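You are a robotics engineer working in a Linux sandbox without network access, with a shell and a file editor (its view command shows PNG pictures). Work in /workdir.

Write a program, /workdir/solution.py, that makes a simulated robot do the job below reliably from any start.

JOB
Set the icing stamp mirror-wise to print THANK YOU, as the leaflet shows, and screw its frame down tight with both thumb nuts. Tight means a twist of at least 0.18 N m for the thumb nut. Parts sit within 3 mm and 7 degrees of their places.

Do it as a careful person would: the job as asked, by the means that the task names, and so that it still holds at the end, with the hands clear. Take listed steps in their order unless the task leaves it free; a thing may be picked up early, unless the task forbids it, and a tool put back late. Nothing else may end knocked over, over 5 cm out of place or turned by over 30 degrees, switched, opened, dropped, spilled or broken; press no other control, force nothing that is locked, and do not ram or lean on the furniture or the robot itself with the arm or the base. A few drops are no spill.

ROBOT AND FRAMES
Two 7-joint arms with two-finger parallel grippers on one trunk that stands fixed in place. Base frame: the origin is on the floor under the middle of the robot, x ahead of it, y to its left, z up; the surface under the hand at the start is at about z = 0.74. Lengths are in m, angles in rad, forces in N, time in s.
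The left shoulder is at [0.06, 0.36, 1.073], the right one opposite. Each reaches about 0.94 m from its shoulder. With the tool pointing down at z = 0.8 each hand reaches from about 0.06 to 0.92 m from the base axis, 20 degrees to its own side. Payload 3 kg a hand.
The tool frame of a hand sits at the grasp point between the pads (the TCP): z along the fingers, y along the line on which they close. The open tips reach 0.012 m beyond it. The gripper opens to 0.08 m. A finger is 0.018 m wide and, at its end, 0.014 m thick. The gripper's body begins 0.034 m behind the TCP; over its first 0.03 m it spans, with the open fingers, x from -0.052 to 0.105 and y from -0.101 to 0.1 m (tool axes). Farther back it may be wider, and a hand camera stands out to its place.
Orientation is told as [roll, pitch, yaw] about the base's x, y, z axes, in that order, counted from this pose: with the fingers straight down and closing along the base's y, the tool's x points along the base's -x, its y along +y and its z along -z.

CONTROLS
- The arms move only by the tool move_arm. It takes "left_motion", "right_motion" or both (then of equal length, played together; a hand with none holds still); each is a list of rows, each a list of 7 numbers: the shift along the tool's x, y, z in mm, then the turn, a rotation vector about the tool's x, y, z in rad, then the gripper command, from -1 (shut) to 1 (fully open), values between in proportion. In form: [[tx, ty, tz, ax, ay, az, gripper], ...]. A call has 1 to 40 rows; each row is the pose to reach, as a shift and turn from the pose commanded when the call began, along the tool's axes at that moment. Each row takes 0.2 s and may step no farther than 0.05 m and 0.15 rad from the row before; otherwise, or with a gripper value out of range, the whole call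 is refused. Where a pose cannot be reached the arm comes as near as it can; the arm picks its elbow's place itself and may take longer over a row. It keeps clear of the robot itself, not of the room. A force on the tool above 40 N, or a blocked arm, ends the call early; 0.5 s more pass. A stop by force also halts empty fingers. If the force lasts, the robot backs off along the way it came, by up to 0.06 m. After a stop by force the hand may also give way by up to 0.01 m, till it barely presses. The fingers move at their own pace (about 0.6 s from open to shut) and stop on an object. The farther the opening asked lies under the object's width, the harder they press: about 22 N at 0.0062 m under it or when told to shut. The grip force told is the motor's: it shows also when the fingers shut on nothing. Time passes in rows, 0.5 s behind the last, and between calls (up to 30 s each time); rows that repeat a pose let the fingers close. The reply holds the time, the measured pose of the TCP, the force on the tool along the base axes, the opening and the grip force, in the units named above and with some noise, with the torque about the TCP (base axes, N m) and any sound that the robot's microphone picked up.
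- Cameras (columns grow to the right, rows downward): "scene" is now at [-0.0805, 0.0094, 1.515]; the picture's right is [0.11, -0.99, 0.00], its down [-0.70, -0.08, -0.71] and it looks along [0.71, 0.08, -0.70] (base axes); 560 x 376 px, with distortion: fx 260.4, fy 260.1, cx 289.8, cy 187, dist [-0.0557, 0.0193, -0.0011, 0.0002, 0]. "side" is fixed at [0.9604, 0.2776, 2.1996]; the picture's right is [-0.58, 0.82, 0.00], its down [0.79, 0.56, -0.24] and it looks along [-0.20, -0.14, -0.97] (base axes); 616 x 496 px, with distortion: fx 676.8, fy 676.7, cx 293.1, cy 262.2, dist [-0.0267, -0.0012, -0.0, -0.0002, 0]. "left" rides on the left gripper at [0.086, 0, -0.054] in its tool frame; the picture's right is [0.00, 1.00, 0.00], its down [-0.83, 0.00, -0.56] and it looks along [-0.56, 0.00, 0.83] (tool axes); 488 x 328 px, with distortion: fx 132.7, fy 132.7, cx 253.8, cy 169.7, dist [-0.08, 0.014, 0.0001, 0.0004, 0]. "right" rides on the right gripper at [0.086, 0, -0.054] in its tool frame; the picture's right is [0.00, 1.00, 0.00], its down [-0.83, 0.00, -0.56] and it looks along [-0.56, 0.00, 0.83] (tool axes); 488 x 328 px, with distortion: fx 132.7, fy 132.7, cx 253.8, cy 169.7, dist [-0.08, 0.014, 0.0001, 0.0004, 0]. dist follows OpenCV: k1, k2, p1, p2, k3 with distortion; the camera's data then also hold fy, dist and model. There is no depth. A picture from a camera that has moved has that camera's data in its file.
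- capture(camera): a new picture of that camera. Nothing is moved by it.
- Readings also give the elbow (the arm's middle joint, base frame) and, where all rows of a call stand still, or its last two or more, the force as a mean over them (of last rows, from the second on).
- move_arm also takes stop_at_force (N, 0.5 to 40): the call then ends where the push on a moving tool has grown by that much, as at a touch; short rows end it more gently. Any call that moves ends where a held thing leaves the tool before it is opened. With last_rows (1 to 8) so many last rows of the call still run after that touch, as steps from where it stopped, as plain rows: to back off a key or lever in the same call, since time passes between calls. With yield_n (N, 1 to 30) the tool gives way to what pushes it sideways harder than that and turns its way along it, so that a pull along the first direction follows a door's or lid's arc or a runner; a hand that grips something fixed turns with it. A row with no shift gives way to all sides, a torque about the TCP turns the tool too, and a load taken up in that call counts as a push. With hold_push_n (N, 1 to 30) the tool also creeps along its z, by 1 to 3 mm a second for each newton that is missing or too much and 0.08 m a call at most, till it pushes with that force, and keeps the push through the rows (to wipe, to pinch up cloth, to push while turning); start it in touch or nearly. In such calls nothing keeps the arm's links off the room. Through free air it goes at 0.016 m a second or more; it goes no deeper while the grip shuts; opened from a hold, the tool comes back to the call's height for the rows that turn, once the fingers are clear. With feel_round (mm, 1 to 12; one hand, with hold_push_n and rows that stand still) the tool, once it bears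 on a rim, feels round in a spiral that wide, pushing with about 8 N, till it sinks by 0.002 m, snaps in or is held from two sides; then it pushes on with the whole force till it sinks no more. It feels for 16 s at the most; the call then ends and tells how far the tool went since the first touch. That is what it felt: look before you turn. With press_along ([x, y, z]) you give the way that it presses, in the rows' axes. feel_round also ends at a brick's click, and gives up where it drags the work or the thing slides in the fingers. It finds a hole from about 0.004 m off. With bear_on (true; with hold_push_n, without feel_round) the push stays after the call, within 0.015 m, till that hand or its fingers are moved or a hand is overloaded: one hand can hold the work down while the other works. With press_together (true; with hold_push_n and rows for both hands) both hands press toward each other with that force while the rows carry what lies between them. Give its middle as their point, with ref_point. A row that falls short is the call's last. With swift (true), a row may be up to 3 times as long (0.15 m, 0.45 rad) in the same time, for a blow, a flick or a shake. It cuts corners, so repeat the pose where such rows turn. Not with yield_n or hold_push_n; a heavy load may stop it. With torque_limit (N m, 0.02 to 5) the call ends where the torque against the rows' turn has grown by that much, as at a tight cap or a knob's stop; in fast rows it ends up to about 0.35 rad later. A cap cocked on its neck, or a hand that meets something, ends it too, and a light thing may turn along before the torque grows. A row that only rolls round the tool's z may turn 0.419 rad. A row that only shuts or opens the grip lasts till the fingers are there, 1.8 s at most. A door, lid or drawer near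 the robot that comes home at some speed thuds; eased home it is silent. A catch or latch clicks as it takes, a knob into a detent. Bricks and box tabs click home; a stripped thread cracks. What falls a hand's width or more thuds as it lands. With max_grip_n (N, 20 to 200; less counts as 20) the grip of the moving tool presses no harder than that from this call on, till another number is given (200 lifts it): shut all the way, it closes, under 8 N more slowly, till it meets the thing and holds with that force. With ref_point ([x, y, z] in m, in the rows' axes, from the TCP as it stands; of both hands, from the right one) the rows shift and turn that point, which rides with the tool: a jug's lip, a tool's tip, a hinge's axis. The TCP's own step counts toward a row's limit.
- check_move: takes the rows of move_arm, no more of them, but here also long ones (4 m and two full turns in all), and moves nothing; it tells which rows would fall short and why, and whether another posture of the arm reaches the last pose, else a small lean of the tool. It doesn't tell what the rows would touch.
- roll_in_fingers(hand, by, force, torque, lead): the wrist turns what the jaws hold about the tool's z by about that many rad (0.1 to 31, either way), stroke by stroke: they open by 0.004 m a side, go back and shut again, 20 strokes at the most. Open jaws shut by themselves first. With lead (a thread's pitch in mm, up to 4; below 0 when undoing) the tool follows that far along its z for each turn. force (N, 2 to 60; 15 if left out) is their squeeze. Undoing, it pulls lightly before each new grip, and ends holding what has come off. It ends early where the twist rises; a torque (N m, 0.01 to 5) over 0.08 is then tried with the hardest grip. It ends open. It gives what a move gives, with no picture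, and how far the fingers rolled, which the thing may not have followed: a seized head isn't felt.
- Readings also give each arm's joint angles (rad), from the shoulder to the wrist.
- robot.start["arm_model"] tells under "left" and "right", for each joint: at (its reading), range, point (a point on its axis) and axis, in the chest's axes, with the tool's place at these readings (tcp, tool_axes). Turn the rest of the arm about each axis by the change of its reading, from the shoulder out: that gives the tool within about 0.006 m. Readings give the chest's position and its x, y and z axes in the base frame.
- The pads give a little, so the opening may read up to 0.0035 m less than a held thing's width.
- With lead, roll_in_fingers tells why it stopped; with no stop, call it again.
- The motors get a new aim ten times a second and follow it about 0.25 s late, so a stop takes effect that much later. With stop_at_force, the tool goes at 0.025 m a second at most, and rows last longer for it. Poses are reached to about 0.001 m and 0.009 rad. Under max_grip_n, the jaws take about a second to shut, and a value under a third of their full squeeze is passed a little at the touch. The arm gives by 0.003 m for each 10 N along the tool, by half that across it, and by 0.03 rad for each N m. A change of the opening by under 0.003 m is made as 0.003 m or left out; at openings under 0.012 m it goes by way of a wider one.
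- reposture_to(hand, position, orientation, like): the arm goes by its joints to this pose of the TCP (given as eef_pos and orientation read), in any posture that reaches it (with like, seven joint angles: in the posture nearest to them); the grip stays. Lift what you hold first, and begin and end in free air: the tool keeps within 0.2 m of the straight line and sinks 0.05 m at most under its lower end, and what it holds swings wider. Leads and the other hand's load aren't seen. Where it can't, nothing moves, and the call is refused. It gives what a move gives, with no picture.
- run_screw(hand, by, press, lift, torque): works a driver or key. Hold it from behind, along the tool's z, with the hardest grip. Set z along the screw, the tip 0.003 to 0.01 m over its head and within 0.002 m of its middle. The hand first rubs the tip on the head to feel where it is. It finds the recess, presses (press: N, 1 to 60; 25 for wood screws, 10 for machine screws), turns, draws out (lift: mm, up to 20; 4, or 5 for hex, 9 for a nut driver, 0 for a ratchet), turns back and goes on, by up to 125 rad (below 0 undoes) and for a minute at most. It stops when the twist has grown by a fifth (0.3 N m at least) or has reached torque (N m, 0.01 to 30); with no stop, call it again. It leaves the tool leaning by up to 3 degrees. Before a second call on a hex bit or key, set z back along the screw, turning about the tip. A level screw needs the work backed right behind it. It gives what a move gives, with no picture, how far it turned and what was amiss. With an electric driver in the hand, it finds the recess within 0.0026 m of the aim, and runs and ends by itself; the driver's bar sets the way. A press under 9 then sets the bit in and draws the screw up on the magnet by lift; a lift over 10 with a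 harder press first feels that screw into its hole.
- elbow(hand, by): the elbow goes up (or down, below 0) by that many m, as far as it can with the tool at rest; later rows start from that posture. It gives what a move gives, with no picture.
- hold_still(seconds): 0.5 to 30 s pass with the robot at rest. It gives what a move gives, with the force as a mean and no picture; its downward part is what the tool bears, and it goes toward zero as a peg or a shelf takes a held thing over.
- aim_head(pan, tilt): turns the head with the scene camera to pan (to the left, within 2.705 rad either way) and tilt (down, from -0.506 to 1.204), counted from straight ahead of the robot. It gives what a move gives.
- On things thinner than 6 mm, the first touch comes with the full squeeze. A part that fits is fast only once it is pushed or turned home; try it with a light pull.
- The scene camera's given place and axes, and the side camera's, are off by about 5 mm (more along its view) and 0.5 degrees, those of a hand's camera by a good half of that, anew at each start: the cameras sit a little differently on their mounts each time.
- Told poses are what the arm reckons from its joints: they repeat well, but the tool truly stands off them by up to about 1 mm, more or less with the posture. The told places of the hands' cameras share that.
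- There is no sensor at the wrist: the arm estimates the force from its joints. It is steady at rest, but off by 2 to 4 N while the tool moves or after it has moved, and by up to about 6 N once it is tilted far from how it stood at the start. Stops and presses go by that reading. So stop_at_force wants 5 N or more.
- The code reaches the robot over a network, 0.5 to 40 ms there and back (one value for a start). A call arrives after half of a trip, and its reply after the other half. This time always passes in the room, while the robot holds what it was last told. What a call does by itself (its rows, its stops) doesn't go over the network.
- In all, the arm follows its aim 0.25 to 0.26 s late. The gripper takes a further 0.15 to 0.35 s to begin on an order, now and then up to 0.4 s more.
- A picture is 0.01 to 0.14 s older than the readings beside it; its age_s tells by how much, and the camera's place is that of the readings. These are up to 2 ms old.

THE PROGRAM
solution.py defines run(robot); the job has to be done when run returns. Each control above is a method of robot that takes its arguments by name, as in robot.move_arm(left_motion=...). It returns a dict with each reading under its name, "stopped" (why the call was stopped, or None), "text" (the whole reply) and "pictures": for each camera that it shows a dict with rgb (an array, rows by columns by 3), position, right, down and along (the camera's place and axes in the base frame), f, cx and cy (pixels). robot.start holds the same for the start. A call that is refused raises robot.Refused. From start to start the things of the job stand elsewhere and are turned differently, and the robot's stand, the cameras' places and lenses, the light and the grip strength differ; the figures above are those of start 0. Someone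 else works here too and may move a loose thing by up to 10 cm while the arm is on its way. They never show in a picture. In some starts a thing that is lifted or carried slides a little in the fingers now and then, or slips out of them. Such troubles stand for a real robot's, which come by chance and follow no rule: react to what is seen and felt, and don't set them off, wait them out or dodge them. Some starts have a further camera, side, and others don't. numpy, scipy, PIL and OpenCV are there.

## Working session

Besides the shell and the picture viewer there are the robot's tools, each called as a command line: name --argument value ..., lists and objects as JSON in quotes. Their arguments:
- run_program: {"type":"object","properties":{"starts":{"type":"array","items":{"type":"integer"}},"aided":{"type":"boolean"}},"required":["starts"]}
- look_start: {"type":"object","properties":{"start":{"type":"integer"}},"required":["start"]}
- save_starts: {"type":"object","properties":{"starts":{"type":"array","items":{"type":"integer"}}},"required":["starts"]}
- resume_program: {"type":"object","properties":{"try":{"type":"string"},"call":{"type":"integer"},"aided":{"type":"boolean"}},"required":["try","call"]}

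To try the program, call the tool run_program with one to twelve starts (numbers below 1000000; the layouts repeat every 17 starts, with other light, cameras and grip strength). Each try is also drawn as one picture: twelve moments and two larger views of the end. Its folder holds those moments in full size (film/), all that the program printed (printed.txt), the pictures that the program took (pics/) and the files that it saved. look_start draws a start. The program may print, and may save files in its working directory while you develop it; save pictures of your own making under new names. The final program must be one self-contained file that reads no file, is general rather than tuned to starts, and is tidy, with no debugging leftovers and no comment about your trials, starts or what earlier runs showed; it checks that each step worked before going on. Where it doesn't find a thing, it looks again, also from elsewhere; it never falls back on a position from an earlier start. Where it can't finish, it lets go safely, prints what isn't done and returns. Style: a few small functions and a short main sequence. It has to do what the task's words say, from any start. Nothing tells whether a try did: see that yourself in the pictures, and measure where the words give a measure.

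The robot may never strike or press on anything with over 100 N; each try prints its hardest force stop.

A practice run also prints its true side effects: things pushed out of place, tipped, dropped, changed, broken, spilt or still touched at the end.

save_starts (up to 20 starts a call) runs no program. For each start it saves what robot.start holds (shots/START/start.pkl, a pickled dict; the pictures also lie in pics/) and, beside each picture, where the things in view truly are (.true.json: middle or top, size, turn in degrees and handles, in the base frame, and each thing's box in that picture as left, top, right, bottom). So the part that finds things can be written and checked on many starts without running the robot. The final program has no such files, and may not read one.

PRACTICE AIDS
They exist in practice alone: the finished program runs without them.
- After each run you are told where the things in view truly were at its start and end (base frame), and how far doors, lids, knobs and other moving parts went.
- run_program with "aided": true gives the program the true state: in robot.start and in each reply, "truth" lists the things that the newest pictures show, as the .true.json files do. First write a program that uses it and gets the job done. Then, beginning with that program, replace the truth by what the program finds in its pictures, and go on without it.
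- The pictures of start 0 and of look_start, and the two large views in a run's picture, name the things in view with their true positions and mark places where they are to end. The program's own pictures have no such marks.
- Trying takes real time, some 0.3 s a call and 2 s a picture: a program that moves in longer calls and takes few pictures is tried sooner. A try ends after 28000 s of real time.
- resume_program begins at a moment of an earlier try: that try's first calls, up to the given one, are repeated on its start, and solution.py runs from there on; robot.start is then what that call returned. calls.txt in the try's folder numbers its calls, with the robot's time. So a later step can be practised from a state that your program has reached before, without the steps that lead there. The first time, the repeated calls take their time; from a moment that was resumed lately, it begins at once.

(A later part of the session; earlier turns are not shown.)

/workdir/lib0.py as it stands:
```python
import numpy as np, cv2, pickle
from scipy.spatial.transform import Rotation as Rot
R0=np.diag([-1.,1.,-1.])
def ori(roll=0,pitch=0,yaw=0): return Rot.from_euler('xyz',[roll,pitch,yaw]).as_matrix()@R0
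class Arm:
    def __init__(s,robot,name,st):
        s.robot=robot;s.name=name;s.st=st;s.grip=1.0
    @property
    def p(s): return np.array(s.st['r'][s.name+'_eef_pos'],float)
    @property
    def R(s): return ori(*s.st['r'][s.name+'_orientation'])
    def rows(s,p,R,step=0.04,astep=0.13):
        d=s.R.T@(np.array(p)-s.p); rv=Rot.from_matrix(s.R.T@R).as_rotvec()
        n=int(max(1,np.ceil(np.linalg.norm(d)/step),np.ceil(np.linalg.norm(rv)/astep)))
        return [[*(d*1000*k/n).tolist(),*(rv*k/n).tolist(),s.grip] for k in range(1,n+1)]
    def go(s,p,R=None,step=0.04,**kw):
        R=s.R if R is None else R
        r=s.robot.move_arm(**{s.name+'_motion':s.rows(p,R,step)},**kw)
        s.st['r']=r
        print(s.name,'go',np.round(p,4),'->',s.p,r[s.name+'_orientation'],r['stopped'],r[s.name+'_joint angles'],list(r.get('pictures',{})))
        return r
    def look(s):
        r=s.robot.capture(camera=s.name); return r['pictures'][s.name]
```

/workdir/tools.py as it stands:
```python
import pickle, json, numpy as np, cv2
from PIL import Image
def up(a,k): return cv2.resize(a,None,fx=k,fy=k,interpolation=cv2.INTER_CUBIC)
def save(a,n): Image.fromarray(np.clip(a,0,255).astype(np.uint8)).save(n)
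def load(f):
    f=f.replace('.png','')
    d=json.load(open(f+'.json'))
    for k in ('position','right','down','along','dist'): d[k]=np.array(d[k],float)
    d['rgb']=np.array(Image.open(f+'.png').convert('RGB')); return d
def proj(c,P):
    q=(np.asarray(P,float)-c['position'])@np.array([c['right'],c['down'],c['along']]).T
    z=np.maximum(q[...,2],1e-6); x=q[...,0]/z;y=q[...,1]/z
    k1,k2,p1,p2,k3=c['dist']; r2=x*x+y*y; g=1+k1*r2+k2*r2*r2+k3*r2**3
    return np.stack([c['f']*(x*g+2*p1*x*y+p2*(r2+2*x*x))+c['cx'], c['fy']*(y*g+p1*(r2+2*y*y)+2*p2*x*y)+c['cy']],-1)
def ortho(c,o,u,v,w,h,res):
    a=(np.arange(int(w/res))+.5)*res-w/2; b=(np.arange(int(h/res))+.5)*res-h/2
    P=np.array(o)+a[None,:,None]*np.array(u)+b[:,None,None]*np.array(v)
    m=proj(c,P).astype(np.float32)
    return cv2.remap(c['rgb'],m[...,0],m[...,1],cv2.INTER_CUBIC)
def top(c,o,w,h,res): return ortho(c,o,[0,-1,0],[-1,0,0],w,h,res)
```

```bash
cd /workdir; grep -E " go |left_width" runs/003_start0/printed.txt | cut -c1-150; ls runs/003_start0/pics/*.png | xargs -n1 basename | tr '\n' ' '
cat >> tools.py <<'E'
import glob
def pics(run,cam=''): return [load(f) for f in sorted(glob.glob(f'runs/{run}/pics/*{cam}.png')) if '/000_' not in f]
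def grid(ims,n):
    h=max(i.shape[0] for i in ims);w=max(i.shape[1] for i in ims)
    ims=[np.pad(i,((0,h-i.shape[0]),(0,w-i.shape[1]),(0,0))) for i in ims]
    ims=ims+[np.zeros_like(ims[0])]*(-len(ims)%n)
    return np.vstack([np.hstack(ims[i:i+n]) for i in range(0,len(ims),n)])
E
python3 -c "
from tools import *
P=pics('003_start0')
save(grid([up(P[i]['rgb'][::-1,::-1][50:290,70:410],2) for i in (1,2,4,5,8,9)],3),'v/a.png')
"
```

```text
right go [ 0.5  -0.4   1.05] -> [ 0.4997 -0.4004  1.0504] [0.001, -0.002, 0.002] None [0.009, -0.295, -0.098, 2.447, -0.031, 0.988, -0.07] []
left go [0.8  0.25 1.  ] -> [0.7994 0.2501 1.0007] [0.002, -0.897, -0.004] None [0.522, 0.562, -0.536, 1.878, -0.752, -0.188, 0.991] []
left go [0.9848 0.34   1.    ] -> [0.985  0.3412 0.9998] [-0.002, -1.0, 0.004] None [-0.124, 1.171, 0.241, 0.831, -0.597, 0.173, 0.389] []
left go [0.979 0.26  1.   ] -> [0.9788 0.2602 0.9994] [-0.002, -1.004, 0.005] None [0.035, 1.147, 0.087, 0.841, -0.621, 0.18, 0.586] []
left go [0.9656 0.18   1.    ] -> [0.9658 0.1809 0.9992] [-0.007, -0.995, 0.004] None [0.178, 1.134, -0.016, 0.84, -0.635, 0.222, 0.731] []
left go [0.85 0.25 1.  ] -> [0.8502 0.2477 1.0008] [0.003, -1.002, -0.005] None [0.541, 0.756, -0.651, 1.632, -0.881, -0.26, 1.246] []
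left go [0.9748 0.34   0.92  ] -> [0.9741 0.3413 0.9209] [0.009, -0.899, -0.007] None [-0.168, 1.264, 0.33, 0.824, -0.744, 0.216, 0.44] []
left go [0.969 0.26  0.92 ] -> [0.9698 0.2592 0.9199] [-0.007, -0.902, 0.009] None [-0.019, 1.257, 0.211, 0.803, -0.759, 0.234, 0.62] []
left go [0.9556 0.18   0.92  ] -> [0.9552 0.1816 0.9196] [0.004, -0.902, 0.0] None [0.124, 1.223, 0.098, 0.827, -0.791, 0.258, 0.798] []
left go [0.85 0.25 0.92] -> [0.8509 0.2489 0.9207] [-0.002, -0.903, -0.005] None [0.393, 0.86, -0.496, 1.499, -1.189, -0.206, 1.503] []
left go [0.9648 0.34   0.84  ] -> [0.9634 0.3408 0.8395] [0.003, -0.792, 0.0] None [-0.183, 1.422, 0.429, 0.709, -0.813, 0.304, 0.405] []
left go [0.959 0.26  0.84 ] -> [0.9593 0.2593 0.8408] [0.003, -0.806, -0.007] None [-0.049, 1.414, 0.332, 0.693, -0.836, 0.309, 0.571] []
left go [0.9456 0.18   0.84  ] -> [0.9458 0.1797 0.8393] [-0.002, -0.796, 0.005] None [0.082, 1.401, 0.251, 0.681, -0.85, 0.354, 0.726] []
left go [0.85 0.25 0.84] -> [0.85   0.2507 0.8403] [-0.005, -0.801, 0.002] None [0.175, 0.96, -0.199, 1.412, -1.279, -0.077, 1.438] []
left go [0.8  0.2  0.85] -> [0.7998 0.1993 0.8494] [0.001, -0.801, -0.399] None [0.288, 0.942, -0.353, 1.491, -1.34, -0.436, 1.306] []
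left go [0.945 0.09  0.83 ] -> [0.9318 0.1001 0.8317] [0.0, -0.799, -0.4] None [0.126, 1.55, 0.496, 0.513, -0.518, 0.346, -0.038] []
left go [0.75 0.27 0.9 ] -> [0.7496 0.2702 0.8998] [-0.002, -0.007, 0.004] None [-0.241, 0.688, 0.45, 1.595, -0.349, 0.932, 0.332] []
left go [0.7759 0.3913 0.795 ] -> [0.7764 0.3916 0.7956] [0.007, 0.005, 0.043] None [-0.312, 0.922, 0.342, 1.445, -0.375, 0.846, 0.201] []
left go [0.73  0.389 0.795] -> [0.7288 0.3889 0.7951] [-0.001, 0.004, 0.052] None [-0.377, 0.796, 0.372, 1.695, -0.398, 0.73, 0.246] []
left go [0.7538 0.3293 0.795 ] -> [0.7546 0.3287 0.7948] [-0.002, 0.002, -0.738] None [-0.367, 0.902, 0.496, 1.555, -0.534, 0.824, -0.398] []
left go [0.7197 0.3602 0.795 ] -> [0.7194 0.3609 0.7955] [0.002, -0.01, -0.733] None [-0.457, 0.806, 0.497, 1.744, -0.536, 0.723, -0.414] []
left go [0.6943 0.3011 0.795 ] -> [0.6943 0.3008 0.7945] [-0.002, 0.007, -1.524] None [-0.504, 0.819, 0.642, 1.817, -0.707, 0.752, -1.0] []
left go [0.692 0.347 0.795] -> [0.6919 0.3461 0.7946] [0.0, -0.004, -1.516] None [-0.581, 0.803, 0.637, 1.841, -0.689, 0.733, -1.072] []
left go [0.731 0.274 0.82 ] -> [0.7312 0.2758 0.8201] [0.004, 0.002, 0.545] None [-0.143, 0.749, 0.304, 1.677, -0.302, 0.766, 0.85] []
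left go [0.731 0.274 0.772] -> [0.7308 0.2733 0.7727] [-0.005, 0.0, 0.541] None [-0.122, 0.84, 0.278, 1.655, -0.318, 0.688, 0.855] []
left go [0.7308 0.2733 0.7727] -> [0.7312 0.2731 0.7721] [-0.007, 0.0, 0.533] None [-0.122, 0.841, 0.278, 1.656, -0.319, 0.688, 0.848] []
left_width: 0.0194
left go [0.731 0.274 0.82 ] -> [0.7307 0.2737 0.8201] [-0.005, 0.0, 0.534] None [-0.138, 0.744, 0.298, 1.688, -0.29, 0.75, 0.831] []
left_width: 0.0194
left go [0.731 0.274 0.772] -> [0.7316 0.2742 0.7724] [-0.007, -0.002, 0.532] None [-0.136, 0.845, 0.291, 1.653, -0.337, 0.689, 0.857] []
left go [0.7316 0.2742 0.7724] -> [0.7309 0.2741 0.7713] [-0.005, 0.002, 0.533] None [-0.136, 0.845, 0.291, 1.655, -0.335, 0.689, 0.857] []
left go [0.731 0.274 0.82 ] -> [0.7316 0.2736 0.8203] [-0.007, 0.002, 0.532] None [-0.15, 0.747, 0.314, 1.682, -0.304, 0.756, 0.84] []
left go [0.731 0.274 0.82 ] -> [0.7306 0.2741 0.8196] [0.004, 0.004, -1.027] None [-0.367, 0.826, 0.574, 1.665, -0.581, 0.827, -0.562] []
left go [0.731 0.274 0.772] -> [0.7303 0.274  0.7728] [0.004, 0.004, -1.025] None [-0.33, 0.911, 0.524, 1.634, -0.614, 0.766, -0.545] []
left go [0.7303 0.274  0.7728] -> [0.7306 0.274  0.7722] [0.004, 0.004, -1.027] None [-0.328, 0.913, 0.524, 1.632, -0.614, 0.766, -0.545] []
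left_width: 0.0194
left go [0.731 0.274 0.82 ] -> [0.7312 0.2742 0.8211] [0.004, 0.004, -1.025] None [-0.377, 0.831, 0.588, 1.66, -0.593, 0.836, -0.555] []
left_width: 0.0194
left go [0.68 0.15 0.9 ] -> [0.6797 0.1502 0.8992] [0.002, 0.002, -1.571] None [-0.347, 0.688, 0.777, 1.77, -0.59, 0.932, -0.89] []
left go [0.68 0.15 0.9 ] -> [0.6804 0.1494 0.9003] [0.0, 0.0, -1.569] None [-0.347, 0.688, 0.778, 1.766, -0.588, 0.935, -0.89] []
right go [ 0.68 -0.15  0.95] -> [ 0.6804 -0.15    0.9501] [-0.002, 0.0, 1.574] None [0.215, 0.449, 0.126, 1.773, -0.07, 0.925, -1.204] []
right go [ 0.68 -0.04  0.88] -> [ 0.6799 -0.0398  0.8799] [0.002, 0.002, 1.569] None [0.356, 0.681, 0.145, 1.587, -0.119, 0.887, -1.025] []
000_left.png 000_right.png 000_scene.png 000_side.png 005_left.png 007_left.png 009_left.png 013_left.png 015_left.png 017_left.png 021_left.png 023_left.png 025_left.png 030_left.png 034_left.png 036_left.png 038_left.png 041_left.png 043_left.png 045_left.png 049_left.png 051_left.png 053_left.png 060_left.png 063_left.png 065_left.png 071_right.png 
```

View /workdir/v/a.png

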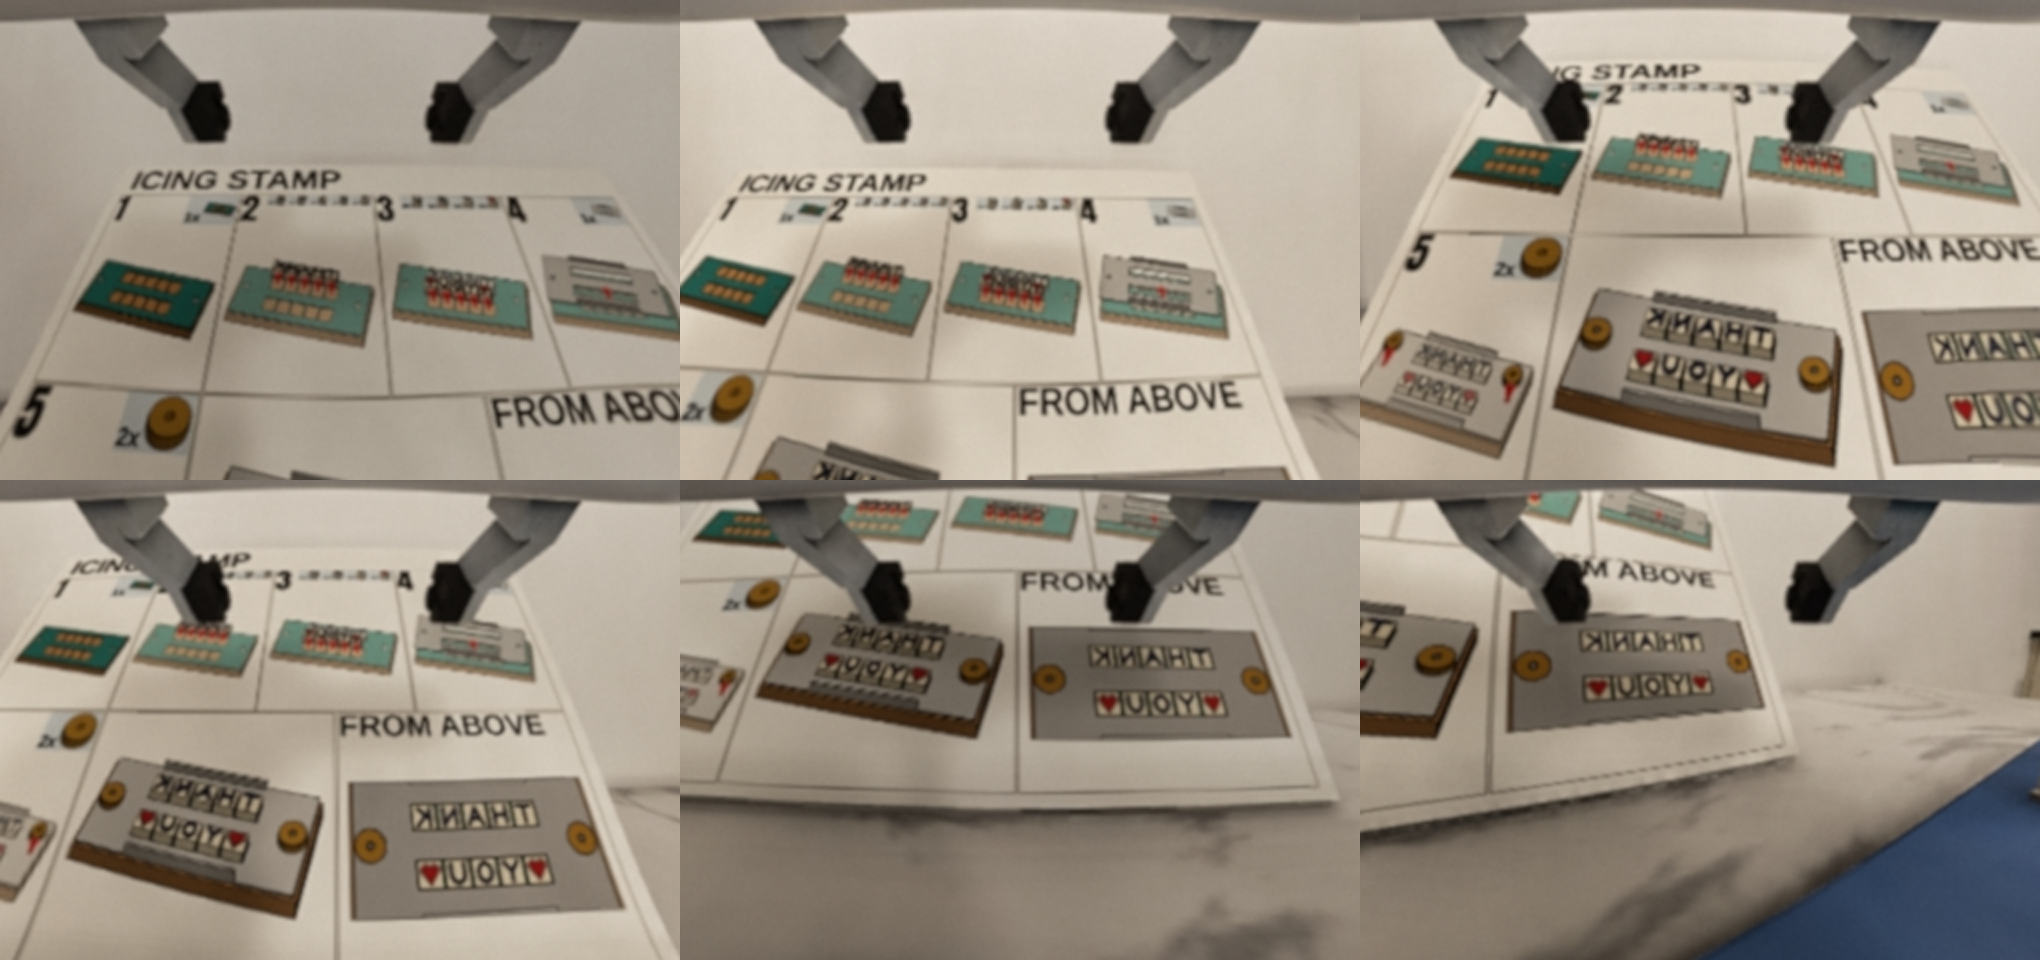

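```bash
cd /workdir; python3 -c "
from tools import *
P=pics('003_start0')
def crop(c,p,h=40,k=6):
    u,v=np.round(proj(c,p)).astype(int); a=np.pad(c['rgb'],((h,h),(h,h),(0,0))); return up(a[v:v+2*h,u:u+2*h],k)
ims=[crop(P[i],[0.69,0.387,0.764]) for i in range(10,16)]+[crop(P[i],P[i]['position']+0.1*(P[i]['along']+0.43*P[i]['down'])) for i in (16,17,18,20,21)]+[crop(P[22],[0.68,0.149,0.892],20,12)]
save(grid(ims,4),'v/a.png')
"
```

```text
(no output)
```

View /workdir/v/a.png

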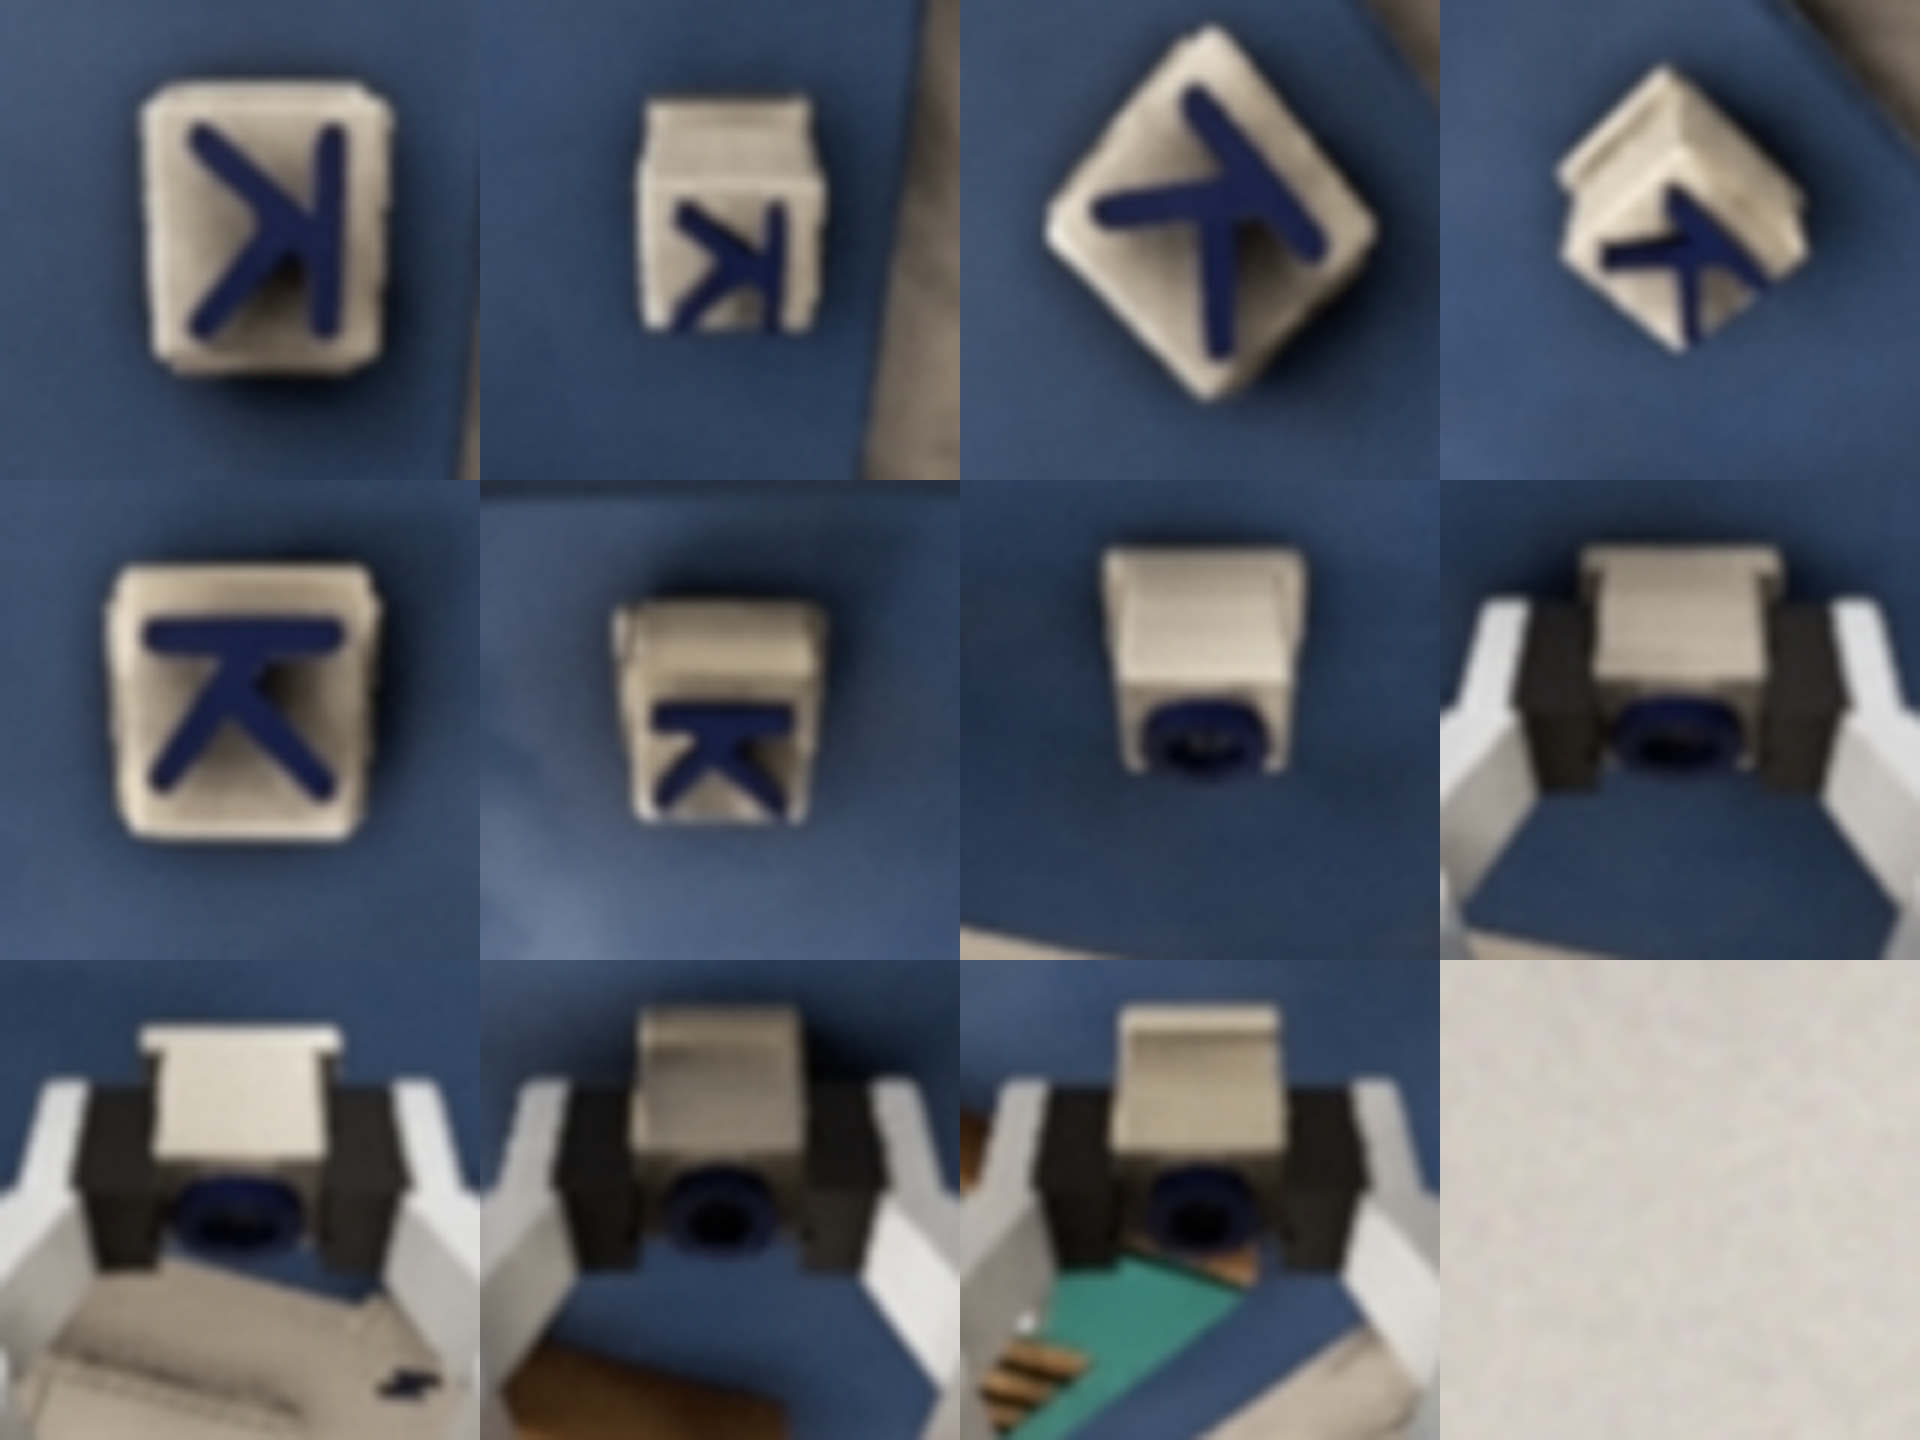

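```bash
cd /workdir
cat > ex1.py <<'E'
def run(robot):
    st={'r':robot.start}
    L=Arm(robot,'left',st);Rr=Arm(robot,'right',st)
    L.go([0.5,0.4,1.05])
    for t in ([0.70,-0.35,0.85],[0.80,-0.12,0.85]):
        Rr.go(t,ori(0,0,1.57))
        for k in range(4): Rr.go(t,ori(0,0,1.57))
        for k in range(3):
            r=robot.move_arm(right_motion=[[0,0,0,0,0,0,1]]); st['r']=r; print('zero',Rr.p,r['right_orientation'])
        for k in range(5):
            r=robot.move_arm(right_motion=[[0.3,0,0,0,0,0,1]]); st['r']=r; print('0.3',Rr.p,r['right_orientation'])
        r=robot.hold_still(seconds=2); st['r']=r; print('hold',Rr.p,r['right_orientation'])
    Rr.grip=-0.4
    Rr.go([0.72,-0.33,0.9],ori(0,0,1.57))
    def touch(R,xy,z0=0.84):
        Rr.go([*xy,0.9],R); Rr.go([*xy,z0],R)
        r=Rr.go([*xy,0.735],R,stop_at_force=6,step=0.004)
        print('TOUCH',np.round(R[:,2],2),np.round(R[:,0],2),'h=%.4f'%(Rr.p[2]-0.74),r['right_contact_force'],r['right_moment'])
        Rr.go([*xy,0.9],R)
    touch(ori(0,0,1.57),(0.72,-0.33),0.77)
    touch(ori(0,0,3.14),(0.72,-0.33),0.77)
    for a in (20,35,45,55,65):
        touch(Rot.from_euler('y',-a,degrees=True).as_matrix()@ori(0,0,3.14),(0.86,-0.33),0.78 if a<50 else 0.83)
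    Rr.go([0.72,-0.33,0.9],ori(0,0,1.57))
    for a in (15,25,35,45):
        touch(Rot.from_euler('y',-a,degrees=True).as_matrix()@ori(0,0,0),(0.84,-0.33),0.78 if a<30 else 0.82)
    for a in (15,30):
        touch(Rot.from_euler('y',-a,degrees=True).as_matrix()@ori(0,0,1.57),(0.80,-0.36),0.80)
E
cat lib0.py ex1.py > solution.py
```

```text
(no output)
```

run_program --starts '[0]'

```text
start 0: the program crashed; ended at 73 s after 57 calls; force stops 0; side effects: none; picture: runs/004_start0/film.png
truly, at the start (base frame, m): stamp block middle [0.751, 0.077, 0.771], turned 90.0 degrees; letter t tile middle [0.625, 0.406, 0.764], turned 47.0 degrees; letter h tile middle [0.524, 0.017, 0.75], turned 38.0 degrees; letter a tile middle [0.852, -0.027, 0.764], turned 162.0 degrees; letter n tile middle [0.852, 0.404, 0.764], turned -169.0 degrees; letter k tile middle [0.69, 0.387, 0.764], turned 93.0 degrees; heart tile middle [0.63, -0.111, 0.764], turned 24.0 degrees; letter y tile middle [0.856, -0.093, 0.764], turned -84.0 degrees; letter o tile middle [0.731, 0.274, 0.764], turned 31.0 degrees; letter u tile middle [0.751, -0.197, 0.758], turned -32.0 degrees; heart tile middle [0.784, 0.4, 0.764], turned -60.0 degrees; stamp frame middle [0.614, 0.107, 0.771], turned -87.0 degrees; thumb nut middle [0.579, 0.34, 0.757], turned 149.0 degrees; thumb nut middle [0.577, -0.07, 0.757], turned -97.0 degrees; frame rest middle [0.614, 0.107, 0.758], turned -87.0 degrees; blue prep board middle [0.709, 0.113, 0.746], turned -87.0 degrees
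truly, at the end (base frame, m): stamp block middle [0.751, 0.077, 0.771], turned 90.0 degrees; letter t tile middle [0.625, 0.406, 0.764], turned 47.0 degrees; letter h tile middle [0.524, 0.017, 0.75], turned 38.0 degrees; letter a tile middle [0.852, -0.027, 0.764], turned 162.0 degrees; letter n tile middle [0.852, 0.404, 0.764], turned -169.0 degrees; letter k tile middle [0.69, 0.387, 0.764], turned 93.0 degrees; heart tile middle [0.63, -0.111, 0.764], turned 24.0 degrees; letter y tile middle [0.856, -0.093, 0.764], turned -84.0 degrees; letter o tile middle [0.731, 0.274, 0.764], turned 31.0 degrees; letter u tile middle [0.751, -0.197, 0.758], turned -32.0 degrees; heart tile middle [0.784, 0.4, 0.764], turned -60.0 degrees; stamp frame middle [0.614, 0.107, 0.771], turned -87.0 degrees; thumb nut middle [0.579, 0.34, 0.757], turned 149.0 degrees; thumb nut middle [0.577, -0.07, 0.757], turned -97.0 degrees; door lever middle [0.389, 0.722, 1.021], turned to -0.0 degrees (shut 0.0, open 40.0); frame rest middle [0.614, 0.107, 0.758], turned -87.0 degrees
truly, parts that move: door lever turns from 0 (shut) to 40 (open) degrees: -0 at the start, -0 to -0 on the way, -0 at the end
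 [-0.005, 0.782, 3.136] stopped in row 9 (right hand): the force on the tool changed by as much as was asked; the commanded pose now lies on the row's line, as far along as the tool got [0.112, 1.176, -0.236, 1.363, -0.672, -0.229, -2.311] []
TOUCH [ 0.71  0.   -0.71] [ 0.71 -0.    0.71] h=0.0155 [-1.5, 2.6, 1.6] [0.01, -0.37, -0.43]
right go [ 0.86 -0.33  0.9 ] -> [ 0.8593 -0.3292  0.8997] [0.01, 0.787, -3.138] None [-0.024, 0.824, -0.031, 1.573, -0.798, -0.059, -2.363] []
right go [ 0.86 -0.33  0.9 ] -> [ 0.8604 -0.3313  0.9   ] [-0.01, 0.96, 3.135] None [0.311, 0.935, -0.503, 1.587, -0.651, -0.389, -2.194] []
right go [ 0.86 -0.33  0.83] -> [ 0.8597 -0.3297  0.8304] [-0.01, 0.96, 3.135] None [0.358, 1.122, -0.572, 1.51, -0.518, -0.466, -2.194] []
right go [ 0.86  -0.33   0.735] -> [ 0.8614 -0.3295  0.7705] [0.007, 0.967, -3.131] stopped in row 18 (right hand): the arm was blocked (forearm on something outside); the commanded pose is now the measured one [0.367, 1.302, -0.609, 1.388, -0.407, -0.497, -2.203] []
TOUCH [ 0.82  0.   -0.57] [ 0.57 -0.    0.82] h=0.0305 [-1.6, 2.5, 0.8] [-0.11, -0.33, -0.48]
right go [ 0.86 -0.33  0.9 ] -> [ 0.8594 -0.3309  0.8981] [-0.004, 0.958, 3.14] None [0.33, 0.948, -0.536, 1.578, -0.684, -0.396, -2.142] []
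right go [ 0.86 -0.33  0.9 ] -> [ 0.8603 -0.3288  0.9   ] [-0.004, 1.129, 3.133] None [0.201, 0.953, -0.213, 1.648, -0.003, -0.571, -2.946] []
right go [ 0.86 -0.33  0.83] -> [ 0.8604 -0.3286  0.8983] [-0.004, 1.129, 3.133] None [0.201, 0.958, -0.213, 1.644, -0.003, -0.572, -2.944] []
Traceback (most recent call last):
  File "solution.py", line 46, in run
    touch(Rot.from_euler('y',-a,degrees=True).as_matrix()@ori(0,0,3.14),(0.86,-0.33),0.78 if a<50 else 0.83)
    ~~~~~^^^^^^^^^^^^^^^^^^^^^^^^^^^^^^^^^^^^^^^^^^^^^^^^^^^^^^^^^^^^^^^^^^^^^^^^^^^^^^^^^^^^^^^^^^^^^^^^^^^
  File "solution.py", line 40, in touch
    r=Rr.go([*xy,0.735],R,stop_at_force=6,step=0.004)
  File "solution.py", line 18, in go
    r=s.robot.move_arm(**{s.name+'_motion':s.rows(p,R,step)},**kw)
Refused: the rows must be a list of 1 to 40 entries
```

```bash
cd /workdir; d=$(ls -d runs/* | tail -1); head -30 $d/printed.txt | cut -c1-100; grep -B1 TOUCH $d/printed.txt | grep -v '^--' | cut -c1-330
```

```text
left go [0.5  0.4  1.05] -> [0.4994 0.4    1.0501] [-0.004, -0.002, -0.002] None [0.035, -0.297, -0.
right go [ 0.7  -0.35  0.85] -> [ 0.7001 -0.3495  0.8501] [-0.002, -0.002, 1.571] None [-0.077, 0.57
right go [ 0.7  -0.35  0.85] -> [ 0.6998 -0.3497  0.85  ] [-0.003, -0.002, 1.569] None [-0.077, 0.56
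right go [ 0.7  -0.35  0.85] -> [ 0.7004 -0.351   0.85  ] [0.005, -0.002, 1.569] None [-0.077, 0.572
right go [ 0.7  -0.35  0.85] -> [ 0.7002 -0.3499  0.85  ] [0.003, 0.008, 1.57] None [-0.068, 0.572, 
right go [ 0.7  -0.35  0.85] -> [ 0.6999 -0.3501  0.8499] [-0.004, -0.002, 1.569] None [-0.077, 0.56
zero [ 0.7001 -0.3501  0.85  ] [-0.004, -0.002, 1.569]
zero [ 0.7001 -0.3501  0.85  ] [-0.004, -0.002, 1.569]
zero [ 0.7001 -0.3501  0.85  ] [-0.004, -0.002, 1.569]
0.3 [ 0.7001 -0.35    0.85  ] [-0.004, -0.002, 1.569]
0.3 [ 0.7001 -0.3501  0.85  ] [-0.004, -0.002, 1.569]
0.3 [ 0.7001 -0.351   0.8502] [-0.004, -0.002, 1.57]
0.3 [ 0.7001 -0.3509  0.85  ] [-0.004, -0.002, 1.569]
0.3 [ 0.7001 -0.3509  0.8501] [-0.004, -0.002, 1.569]
hold [ 0.7001 -0.351   0.8501] [-0.004, -0.002, 1.569]
right go [ 0.8  -0.12  0.85] -> [ 0.8001 -0.1199  0.8495] [0.003, 0.002, 1.571] None [0.237, 1.031, 
right go [ 0.8  -0.12  0.85] -> [ 0.7996 -0.1199  0.8507] [-0.005, 0.0, 1.571] None [0.237, 1.019, 0
right go [ 0.8  -0.12  0.85] -> [ 0.7997 -0.1204  0.8494] [0.004, 0.0, 1.571] None [0.237, 1.03, 0.1
right go [ 0.8  -0.12  0.85] -> [ 0.7996 -0.1192  0.8506] [0.004, 0.0, 1.571] None [0.239, 1.03, 0.1
right go [ 0.8  -0.12  0.85] -> [ 0.8005 -0.1204  0.8497] [-0.007, 0.0, 1.571] None [0.237, 1.026, 0
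zero [ 0.8005 -0.1203  0.8497] [-0.005, 0.0, 1.571]
zero [ 0.8005 -0.1203  0.8496] [-0.005, 0.0, 1.571]
zero [ 0.8005 -0.1203  0.8496] [-0.005, 0.0, 1.571]
0.3 [ 0.8005 -0.1203  0.8497] [-0.005, 0.0, 1.571]
0.3 [ 0.8006 -0.1214  0.8497] [-0.005, 0.0, 1.571]
0.3 [ 0.8006 -0.1213  0.8498] [-0.005, 0.0, 1.571]
0.3 [ 0.8006 -0.1213  0.8497] [-0.005, 0.0, 1.571]
0.3 [ 0.8007 -0.1222  0.8494] [-0.005, 0.0, 1.571]
hold [ 0.8008 -0.1223  0.8495] [-0.005, 0.0, 1.571]
right go [ 0.72 -0.33  0.9 ] -> [ 0.7184 -0.3292  0.9   ] [-0.005, 0.0, 1.564] None [-0.07, 0.532, 0
right go [ 0.72  -0.33   0.735] -> [ 0.7199 -0.3295  0.7525] [0.0, 0.0, 1.571] stopped in row 7 (right hand): the force on the tool changed by as much as was asked; the commanded pose now lies on the row's line, as far along as the tool got [-0.033, 0.82, 0.084, 1.721, -0.106, 0.606, -1.459] []
TOUCH [ 0.  0. -1.] [-0. -1.  0.] h=0.0125 [-0.4, 0.4, -0.6] [0.07, -0.07, 0.15]
right go [ 0.72  -0.33   0.735] -> [ 0.7202 -0.3304  0.7526] [-0.002, 0.002, -3.138] stopped in row 7 (right hand): the force on the tool changed by as much as was asked; the commanded pose now lies on the row's line, as far along as the tool got [-0.236, 0.852, 0.298, 1.709, -0.377, 0.637, -2.873] []
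TOUCH [ 0.  0. -1.] [ 1. -0.  0.] h=0.0126 [1.5, 1.1, -0.1] [0.0, -0.01, 0.03]
right go [ 0.86  -0.33   0.735] -> [ 0.8603 -0.3297  0.755 ] [0.0, 0.344, 3.135] stopped in row 9 (right hand): the force on the tool changed by as much as was asked; the commanded pose now lies on the row's line, as far along as the tool got [-0.159, 1.148, 0.262, 1.225, -0.473, 0.475, -2.834] []
TOUCH [ 0.34  0.   -0.94] [ 0.94 -0.    0.34] h=0.0150 [-5.1, 1.5, 4.2] [0.03, -0.22, -0.09]
right go [ 0.86  -0.33   0.735] -> [ 0.86   -0.3303  0.7554] [0.0, 0.613, 3.14] stopped in row 9 (right hand): the force on the tool changed by as much as was asked; the commanded pose now lies on the row's line, as far along as the tool got [-0.082, 1.124, 0.079, 1.365, -0.637, 0.052, -2.585] []
TOUCH [ 0.57  0.   -0.82] [ 0.82 -0.    0.57] h=0.0154 [-1.8, 0.4, 0.1] [0.09, -0.31, -0.12]
right go [ 0.86  -0.33   0.735] -> [ 0.86   -0.3303  0.7555] [-0.005, 0.782, 3.136] stopped in row 9 (right hand): the force on the tool changed by as much as was asked; the commanded pose now lies on the row's line, as far along as the tool got [0.112, 1.176, -0.236, 1.363, -0.672, -0.229, -2.311] []
TOUCH [ 0.71  0.   -0.71] [ 0.71 -0.    0.71] h=0.0155 [-1.5, 2.6, 1.6] [0.01, -0.37, -0.43]
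right go [ 0.86  -0.33   0.735] -> [ 0.8614 -0.3295  0.7705] [0.007, 0.967, -3.131] stopped in row 18 (right hand): the arm was blocked (forearm on something outside); the commanded pose is now the measured one [0.367, 1.302, -0.609, 1.388, -0.407, -0.497, -2.203] []
TOUCH [ 0.82  0.   -0.57] [ 0.57 -0.    0.82] h=0.0305 [-1.6, 2.5, 0.8] [-0.11, -0.33, -0.48]
```

```bash
cd /workdir; cat > lib1.py <<'E'
import numpy as np, cv2, pickle
from scipy.spatial.transform import Rotation
DOWN=np.diag([-1.,1.,-1.])
UP=np.array([0,0,1.])
def rot(v): return Rotation.from_rotvec(v).as_matrix()
def rotvec(R): return Rotation.from_matrix(R).as_rotvec()
def rz(a): return rot([0,0,a])
def unit(v): return np.asarray(v,float)/max(np.linalg.norm(v),1e-12)
def wrap(a): return (a+np.pi)%(2*np.pi)-np.pi
def pose(p,R=np.eye(3)):
    T=np.eye(4);T[:3,:3]=R;T[:3,3]=p;return T
def tool(p,yaw=0,lean=(0,0,0)): return pose(p,rot(lean)@rz(yaw)@DOWN)
def lean_and_yaw(R):
    axis=np.cross(-UP,R[:,2]); lean=unit(axis)*np.arctan2(np.linalg.norm(axis),-R[2,2])
    M=rot(-lean)@R@DOWN
    return lean,np.arctan2(M[1,0],M[0,0])
class Arm:
    def __init__(s,robot,name):
        s.robot=robot;s.name=name;s.side=1 if name=='left' else -1
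        s.shoulder=np.array([0.06,0.36*s.side,1.073]);s.grip=1.0
        s.r=robot.start;s.aim=s.at
    @property
    def at(s): return pose(s.r[s.name+'_eef_pos'],Rotation.from_euler('xyz',s.r[s.name+'_orientation']).as_matrix()@DOWN)
    def posture(s,T):
        z=T[:3,2];F=T[:3,3]-0.207*z;v=F-s.shoulder;u=unit(v-z*(v@z));W=F-0.088*u
        j7=s.side*np.arctan2(-z@np.cross(u,-T[:3,0]),-u@T[:3,0])
        return 0.7194-np.linalg.norm(W-s.shoulder),wrap(j7+0.785)-0.785,W
    def path(s,T,step=0.04,astep=0.13):
        l0,y0=lean_and_yaw(s.aim[:3,:3]);l1,y1=lean_and_yaw(T[:3,:3])
        j=s.r[s.name+'_joint angles'][6];j0=j+wrap(s.posture(s.aim)[1]-j)
        want=s.side*(s.posture(T)[1]-j0); dy=want+wrap(y1-y0-want)
        d=T[:3,3]-s.aim[:3,3]
        n=int(max(1,np.ceil(np.linalg.norm(d)/step),np.ceil(np.hypot(np.linalg.norm(l1-l0),0)/astep+abs(dy)/astep)))
        return [tool(s.aim[:3,3]+d*k/n,y0+dy*k/n,l0+(l1-l0)*k/n) for k in range(1,n+1)]
    def play(s,poses,**kw):
        for i in range(0,len(poses),20):
            part=poses[i:i+20];inv=np.linalg.inv(s.aim)
            rows=[[*(1000*(inv@T)[:3,3]).tolist(),*rotvec((inv@T)[:3,:3]).tolist(),s.grip] for T in part]
            s.r=s.robot.move_arm(**{s.name+'_motion':rows},**kw)
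            if s.r['stopped']:
                s.aim=s.at;return s.r
            s.aim=part[-1]
        return s.r
    def go(s,T,step=0.04,**kw):
        r=s.play(s.path(T,step),**kw)
        E=np.linalg.inv(T)@s.at
        print(s.name,'go',np.round(T[:3,3],4),'err mm',np.round((s.at[:3,3]-T[:3,3])*1000,1),'mrad',np.round(rotvec(E[:3,:3])*1000),(r['stopped'] or '')[:70],r[s.name+'_joint angles'],np.round(s.posture(T)[:2],3))
        if np.linalg.norm(E[:3,3])>0.003 and not r['stopped']: print(r['text']); s.aim=s.at
        return r
    def open(s,w,**kw):
        s.grip=w/0.04-1; return s.play([s.aim],**kw)
    def look(s):
        r=s.robot.capture(camera=s.name); return r['pictures'][s.name]
E
cat > ex1.py <<'E'
def run(robot):
    L=Arm(robot,'left');R=Arm(robot,'right')
    L.go(tool([0.5,0.4,1.05]))
    rng=np.random.default_rng(0)
    for t in ([0.70,-0.35,0.85],[0.80,-0.12,0.85]):
        R.go(tool(t,1.57))
        for d in (0.02,0.02,0.02,0.005,0.005,0.005,0.002,0.002,0.002,0.0012,0.0012,0.0012):
            t=t+unit(rng.normal(size=3))*d
            R.go(tool(t,1.57))
    R.grip=-0.4
    R.go(tool([0.72,-0.33,0.9],1.57))
    def touch(xy,yaw,lean,z0=0.84):
        R.go(tool([*xy,0.88],yaw,lean)); R.go(tool([*xy,z0],yaw,lean))
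        r=R.go(tool([*xy,0.74],yaw,lean),stop_at_force=6,step=0.005)
        print('TOUCH',np.round(R.at[:3,2],2),np.round(R.at[:3,0],2),'h=%.4f'%(R.at[2,3]-0.74),r['stopped'])
        R.go(tool([*xy,0.88],yaw,lean))
    for a in (45,55,65):
        touch((0.72,-0.29),-1.57,[np.radians(a),0,0],0.79 if a<50 else 0.82)
    for a in (20,30,40,50):
        touch((0.72,-0.29),1.57,[np.radians(a),0,0],0.79 if a<35 else 0.82)
    for a in (15,25,35):
        touch((0.72,-0.29),0,[np.radians(a),0,0],0.79)
E
cat lib1.py ex1.py > solution.py
```

```text
(no output)
```

run_program --starts '[0]' --aided true

```text
start 0: the program ran to its end; ended at 100 s after 70 calls; force stops 0; side effects: none; picture: runs/005_start0/film.png
truly, at the start (base frame, m): stamp block middle [0.751, 0.077, 0.771], turned 90.0 degrees; letter t tile middle [0.625, 0.406, 0.764], turned 47.0 degrees; letter h tile middle [0.524, 0.017, 0.75], turned 38.0 degrees; letter a tile middle [0.852, -0.027, 0.764], turned 162.0 degrees; letter n tile middle [0.852, 0.404, 0.764], turned -169.0 degrees; letter k tile middle [0.69, 0.387, 0.764], turned 93.0 degrees; heart tile middle [0.63, -0.111, 0.764], turned 24.0 degrees; letter y tile middle [0.856, -0.093, 0.764], turned -84.0 degrees; letter o tile middle [0.731, 0.274, 0.764], turned 31.0 degrees; letter u tile middle [0.751, -0.197, 0.758], turned -32.0 degrees; heart tile middle [0.784, 0.4, 0.764], turned -60.0 degrees; stamp frame middle [0.614, 0.107, 0.771], turned -87.0 degrees; thumb nut middle [0.579, 0.34, 0.757], turned 149.0 degrees; thumb nut middle [0.577, -0.07, 0.757], turned -97.0 degrees; frame rest middle [0.614, 0.107, 0.758], turned -87.0 degrees; blue prep board middle [0.709, 0.113, 0.746], turned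 -87.0 degrees
truly, at the end (base frame, m): stamp block middle [0.751, 0.077, 0.771], turned 90.0 degrees; letter t tile middle [0.625, 0.406, 0.764], turned 47.0 degrees; letter h tile middle [0.524, 0.017, 0.75], turned 38.0 degrees; letter a tile middle [0.852, -0.027, 0.764], turned 162.0 degrees; letter n tile middle [0.852, 0.404, 0.764], turned -169.0 degrees; letter k tile middle [0.69, 0.387, 0.764], turned 93.0 degrees; heart tile middle [0.63, -0.111, 0.764], turned 24.0 degrees; letter y tile middle [0.856, -0.093, 0.764], turned -84.0 degrees; letter o tile middle [0.731, 0.274, 0.764], turned 31.0 degrees; letter u tile middle [0.751, -0.197, 0.758], turned -32.0 degrees; heart tile middle [0.784, 0.4, 0.764], turned -60.0 degrees; stamp frame middle [0.614, 0.107, 0.771], turned -87.0 degrees; thumb nut middle [0.579, 0.34, 0.757], turned 149.0 degrees; thumb nut middle [0.577, -0.07, 0.757], turned -97.0 degrees; door lever middle [0.389, 0.722, 1.021], turned to -0.0 degrees (shut 0.0, open 40.0); blue prep board middle [0.709, 0.113, 0.746], turned -87.0 degrees
truly, parts that move: door lever turns from 0 (shut) to 40 (open) degrees: -0 at the start, -0 to -0 on the way, -0 at the end
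72 -0.29  0.88] err mm [ 0.2 -1.1  0.6] mrad [-3. -8.  1.]  [0.044, 0.574, 0.014, 1.772, 0.36, 0.806, -0.194] [0.147 0.027]
right go [ 0.72 -0.29  0.79] err mm [ 0.3 -0.4  1. ] mrad [-3. -7. -2.]  [0.028, 0.745, 0.04, 1.738, 0.387, 0.672, -0.25] [ 0.141 -0.009]
right go [ 0.72 -0.29  0.74] err mm [-0.1 -0.5 19.1] mrad [-1. -5. -1.] stopped in row 9 (right hand): the force on the tool changed by as muc [0.024, 0.813, 0.049, 1.716, 0.393, 0.63, -0.264] [ 0.132 -0.028]
TOUCH [ 0.    0.26 -0.97] [-1. -0. -0.] h=0.0191 stopped in row 9 (right hand): the force on the tool changed by as much as was asked; the commanded pose now lies on the row's line, as far along as the tool got
right go [ 0.72 -0.29  0.88] err mm [ 0.6  0.  -0.1] mrad [-0.  1.  4.]  [0.037, 0.579, 0.023, 1.763, 0.346, 0.815, -0.182] [0.147 0.027]
right go [ 0.72 -0.29  0.88] err mm [ 0.4 -0.2 -0.2] mrad [-6. -1.  2.]  [-0.079, 0.597, 0.112, 1.752, 0.511, 0.857, -0.333] [ 0.147 -0.027]
right go [ 0.72 -0.29  0.79] err mm [0.5 0.9 0.2] mrad [-6. -1.  2.]  [-0.084, 0.77, 0.133, 1.712, 0.538, 0.731, -0.403] [ 0.14  -0.085]
right go [ 0.72 -0.29  0.74] err mm [-0.2  0.6 22.6] mrad [-4. -1.  3.] stopped in row 8 (right hand): the force on the tool changed by as muc [-0.086, 0.827, 0.138, 1.693, 0.543, 0.696, -0.422] [ 0.13  -0.117]
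TOUCH [ 0.    0.43 -0.9 ] [-1.  0.  0.] h=0.0226 stopped in row 8 (right hand): the force on the tool changed by as much as was asked; the commanded pose now lies on the row's line, as far along as the tool got
right go [ 0.72 -0.29  0.88] err mm [ 0.5  0.1 -0.7] mrad [-2.  4. -1.]  [-0.086, 0.599, 0.12, 1.749, 0.497, 0.86, -0.326] [ 0.147 -0.027]
right go [ 0.72 -0.29  0.88] err mm [ 0.8  0.2 -0.1] mrad [-0.  5. -3.]  [-0.187, 0.63, 0.195, 1.726, 0.639, 0.925, -0.459] [ 0.145 -0.081]
right go [ 0.72 -0.29  0.79] err mm [ 1.2 -0.1  0.1] mrad [-2.  4. -6.]  [-0.187, 0.808, 0.206, 1.676, 0.66, 0.817, -0.543] [ 0.135 -0.158]
right go [ 0.72 -0.29  0.74] err mm [ 0.4 -0.2 25.2] mrad [ 2.  5. -3.] stopped in row 8 (right hand): the force on the tool changed by as muc [-0.187, 0.859, 0.208, 1.656, 0.661, 0.789, -0.56] [ 0.124 -0.2  ]
TOUCH [-0.    0.57 -0.82] [-1. -0.  0.] h=0.0252 stopped in row 8 (right hand): the force on the tool changed by as much as was asked; the commanded pose now lies on the row's line, as far along as the tool got
right go [ 0.72 -0.29  0.88] err mm [ 0.1 -0.8 -0.1] mrad [ 1. -8.  8.]  [-0.195, 0.623, 0.204, 1.74, 0.641, 0.908, -0.452] [ 0.145 -0.081]
```

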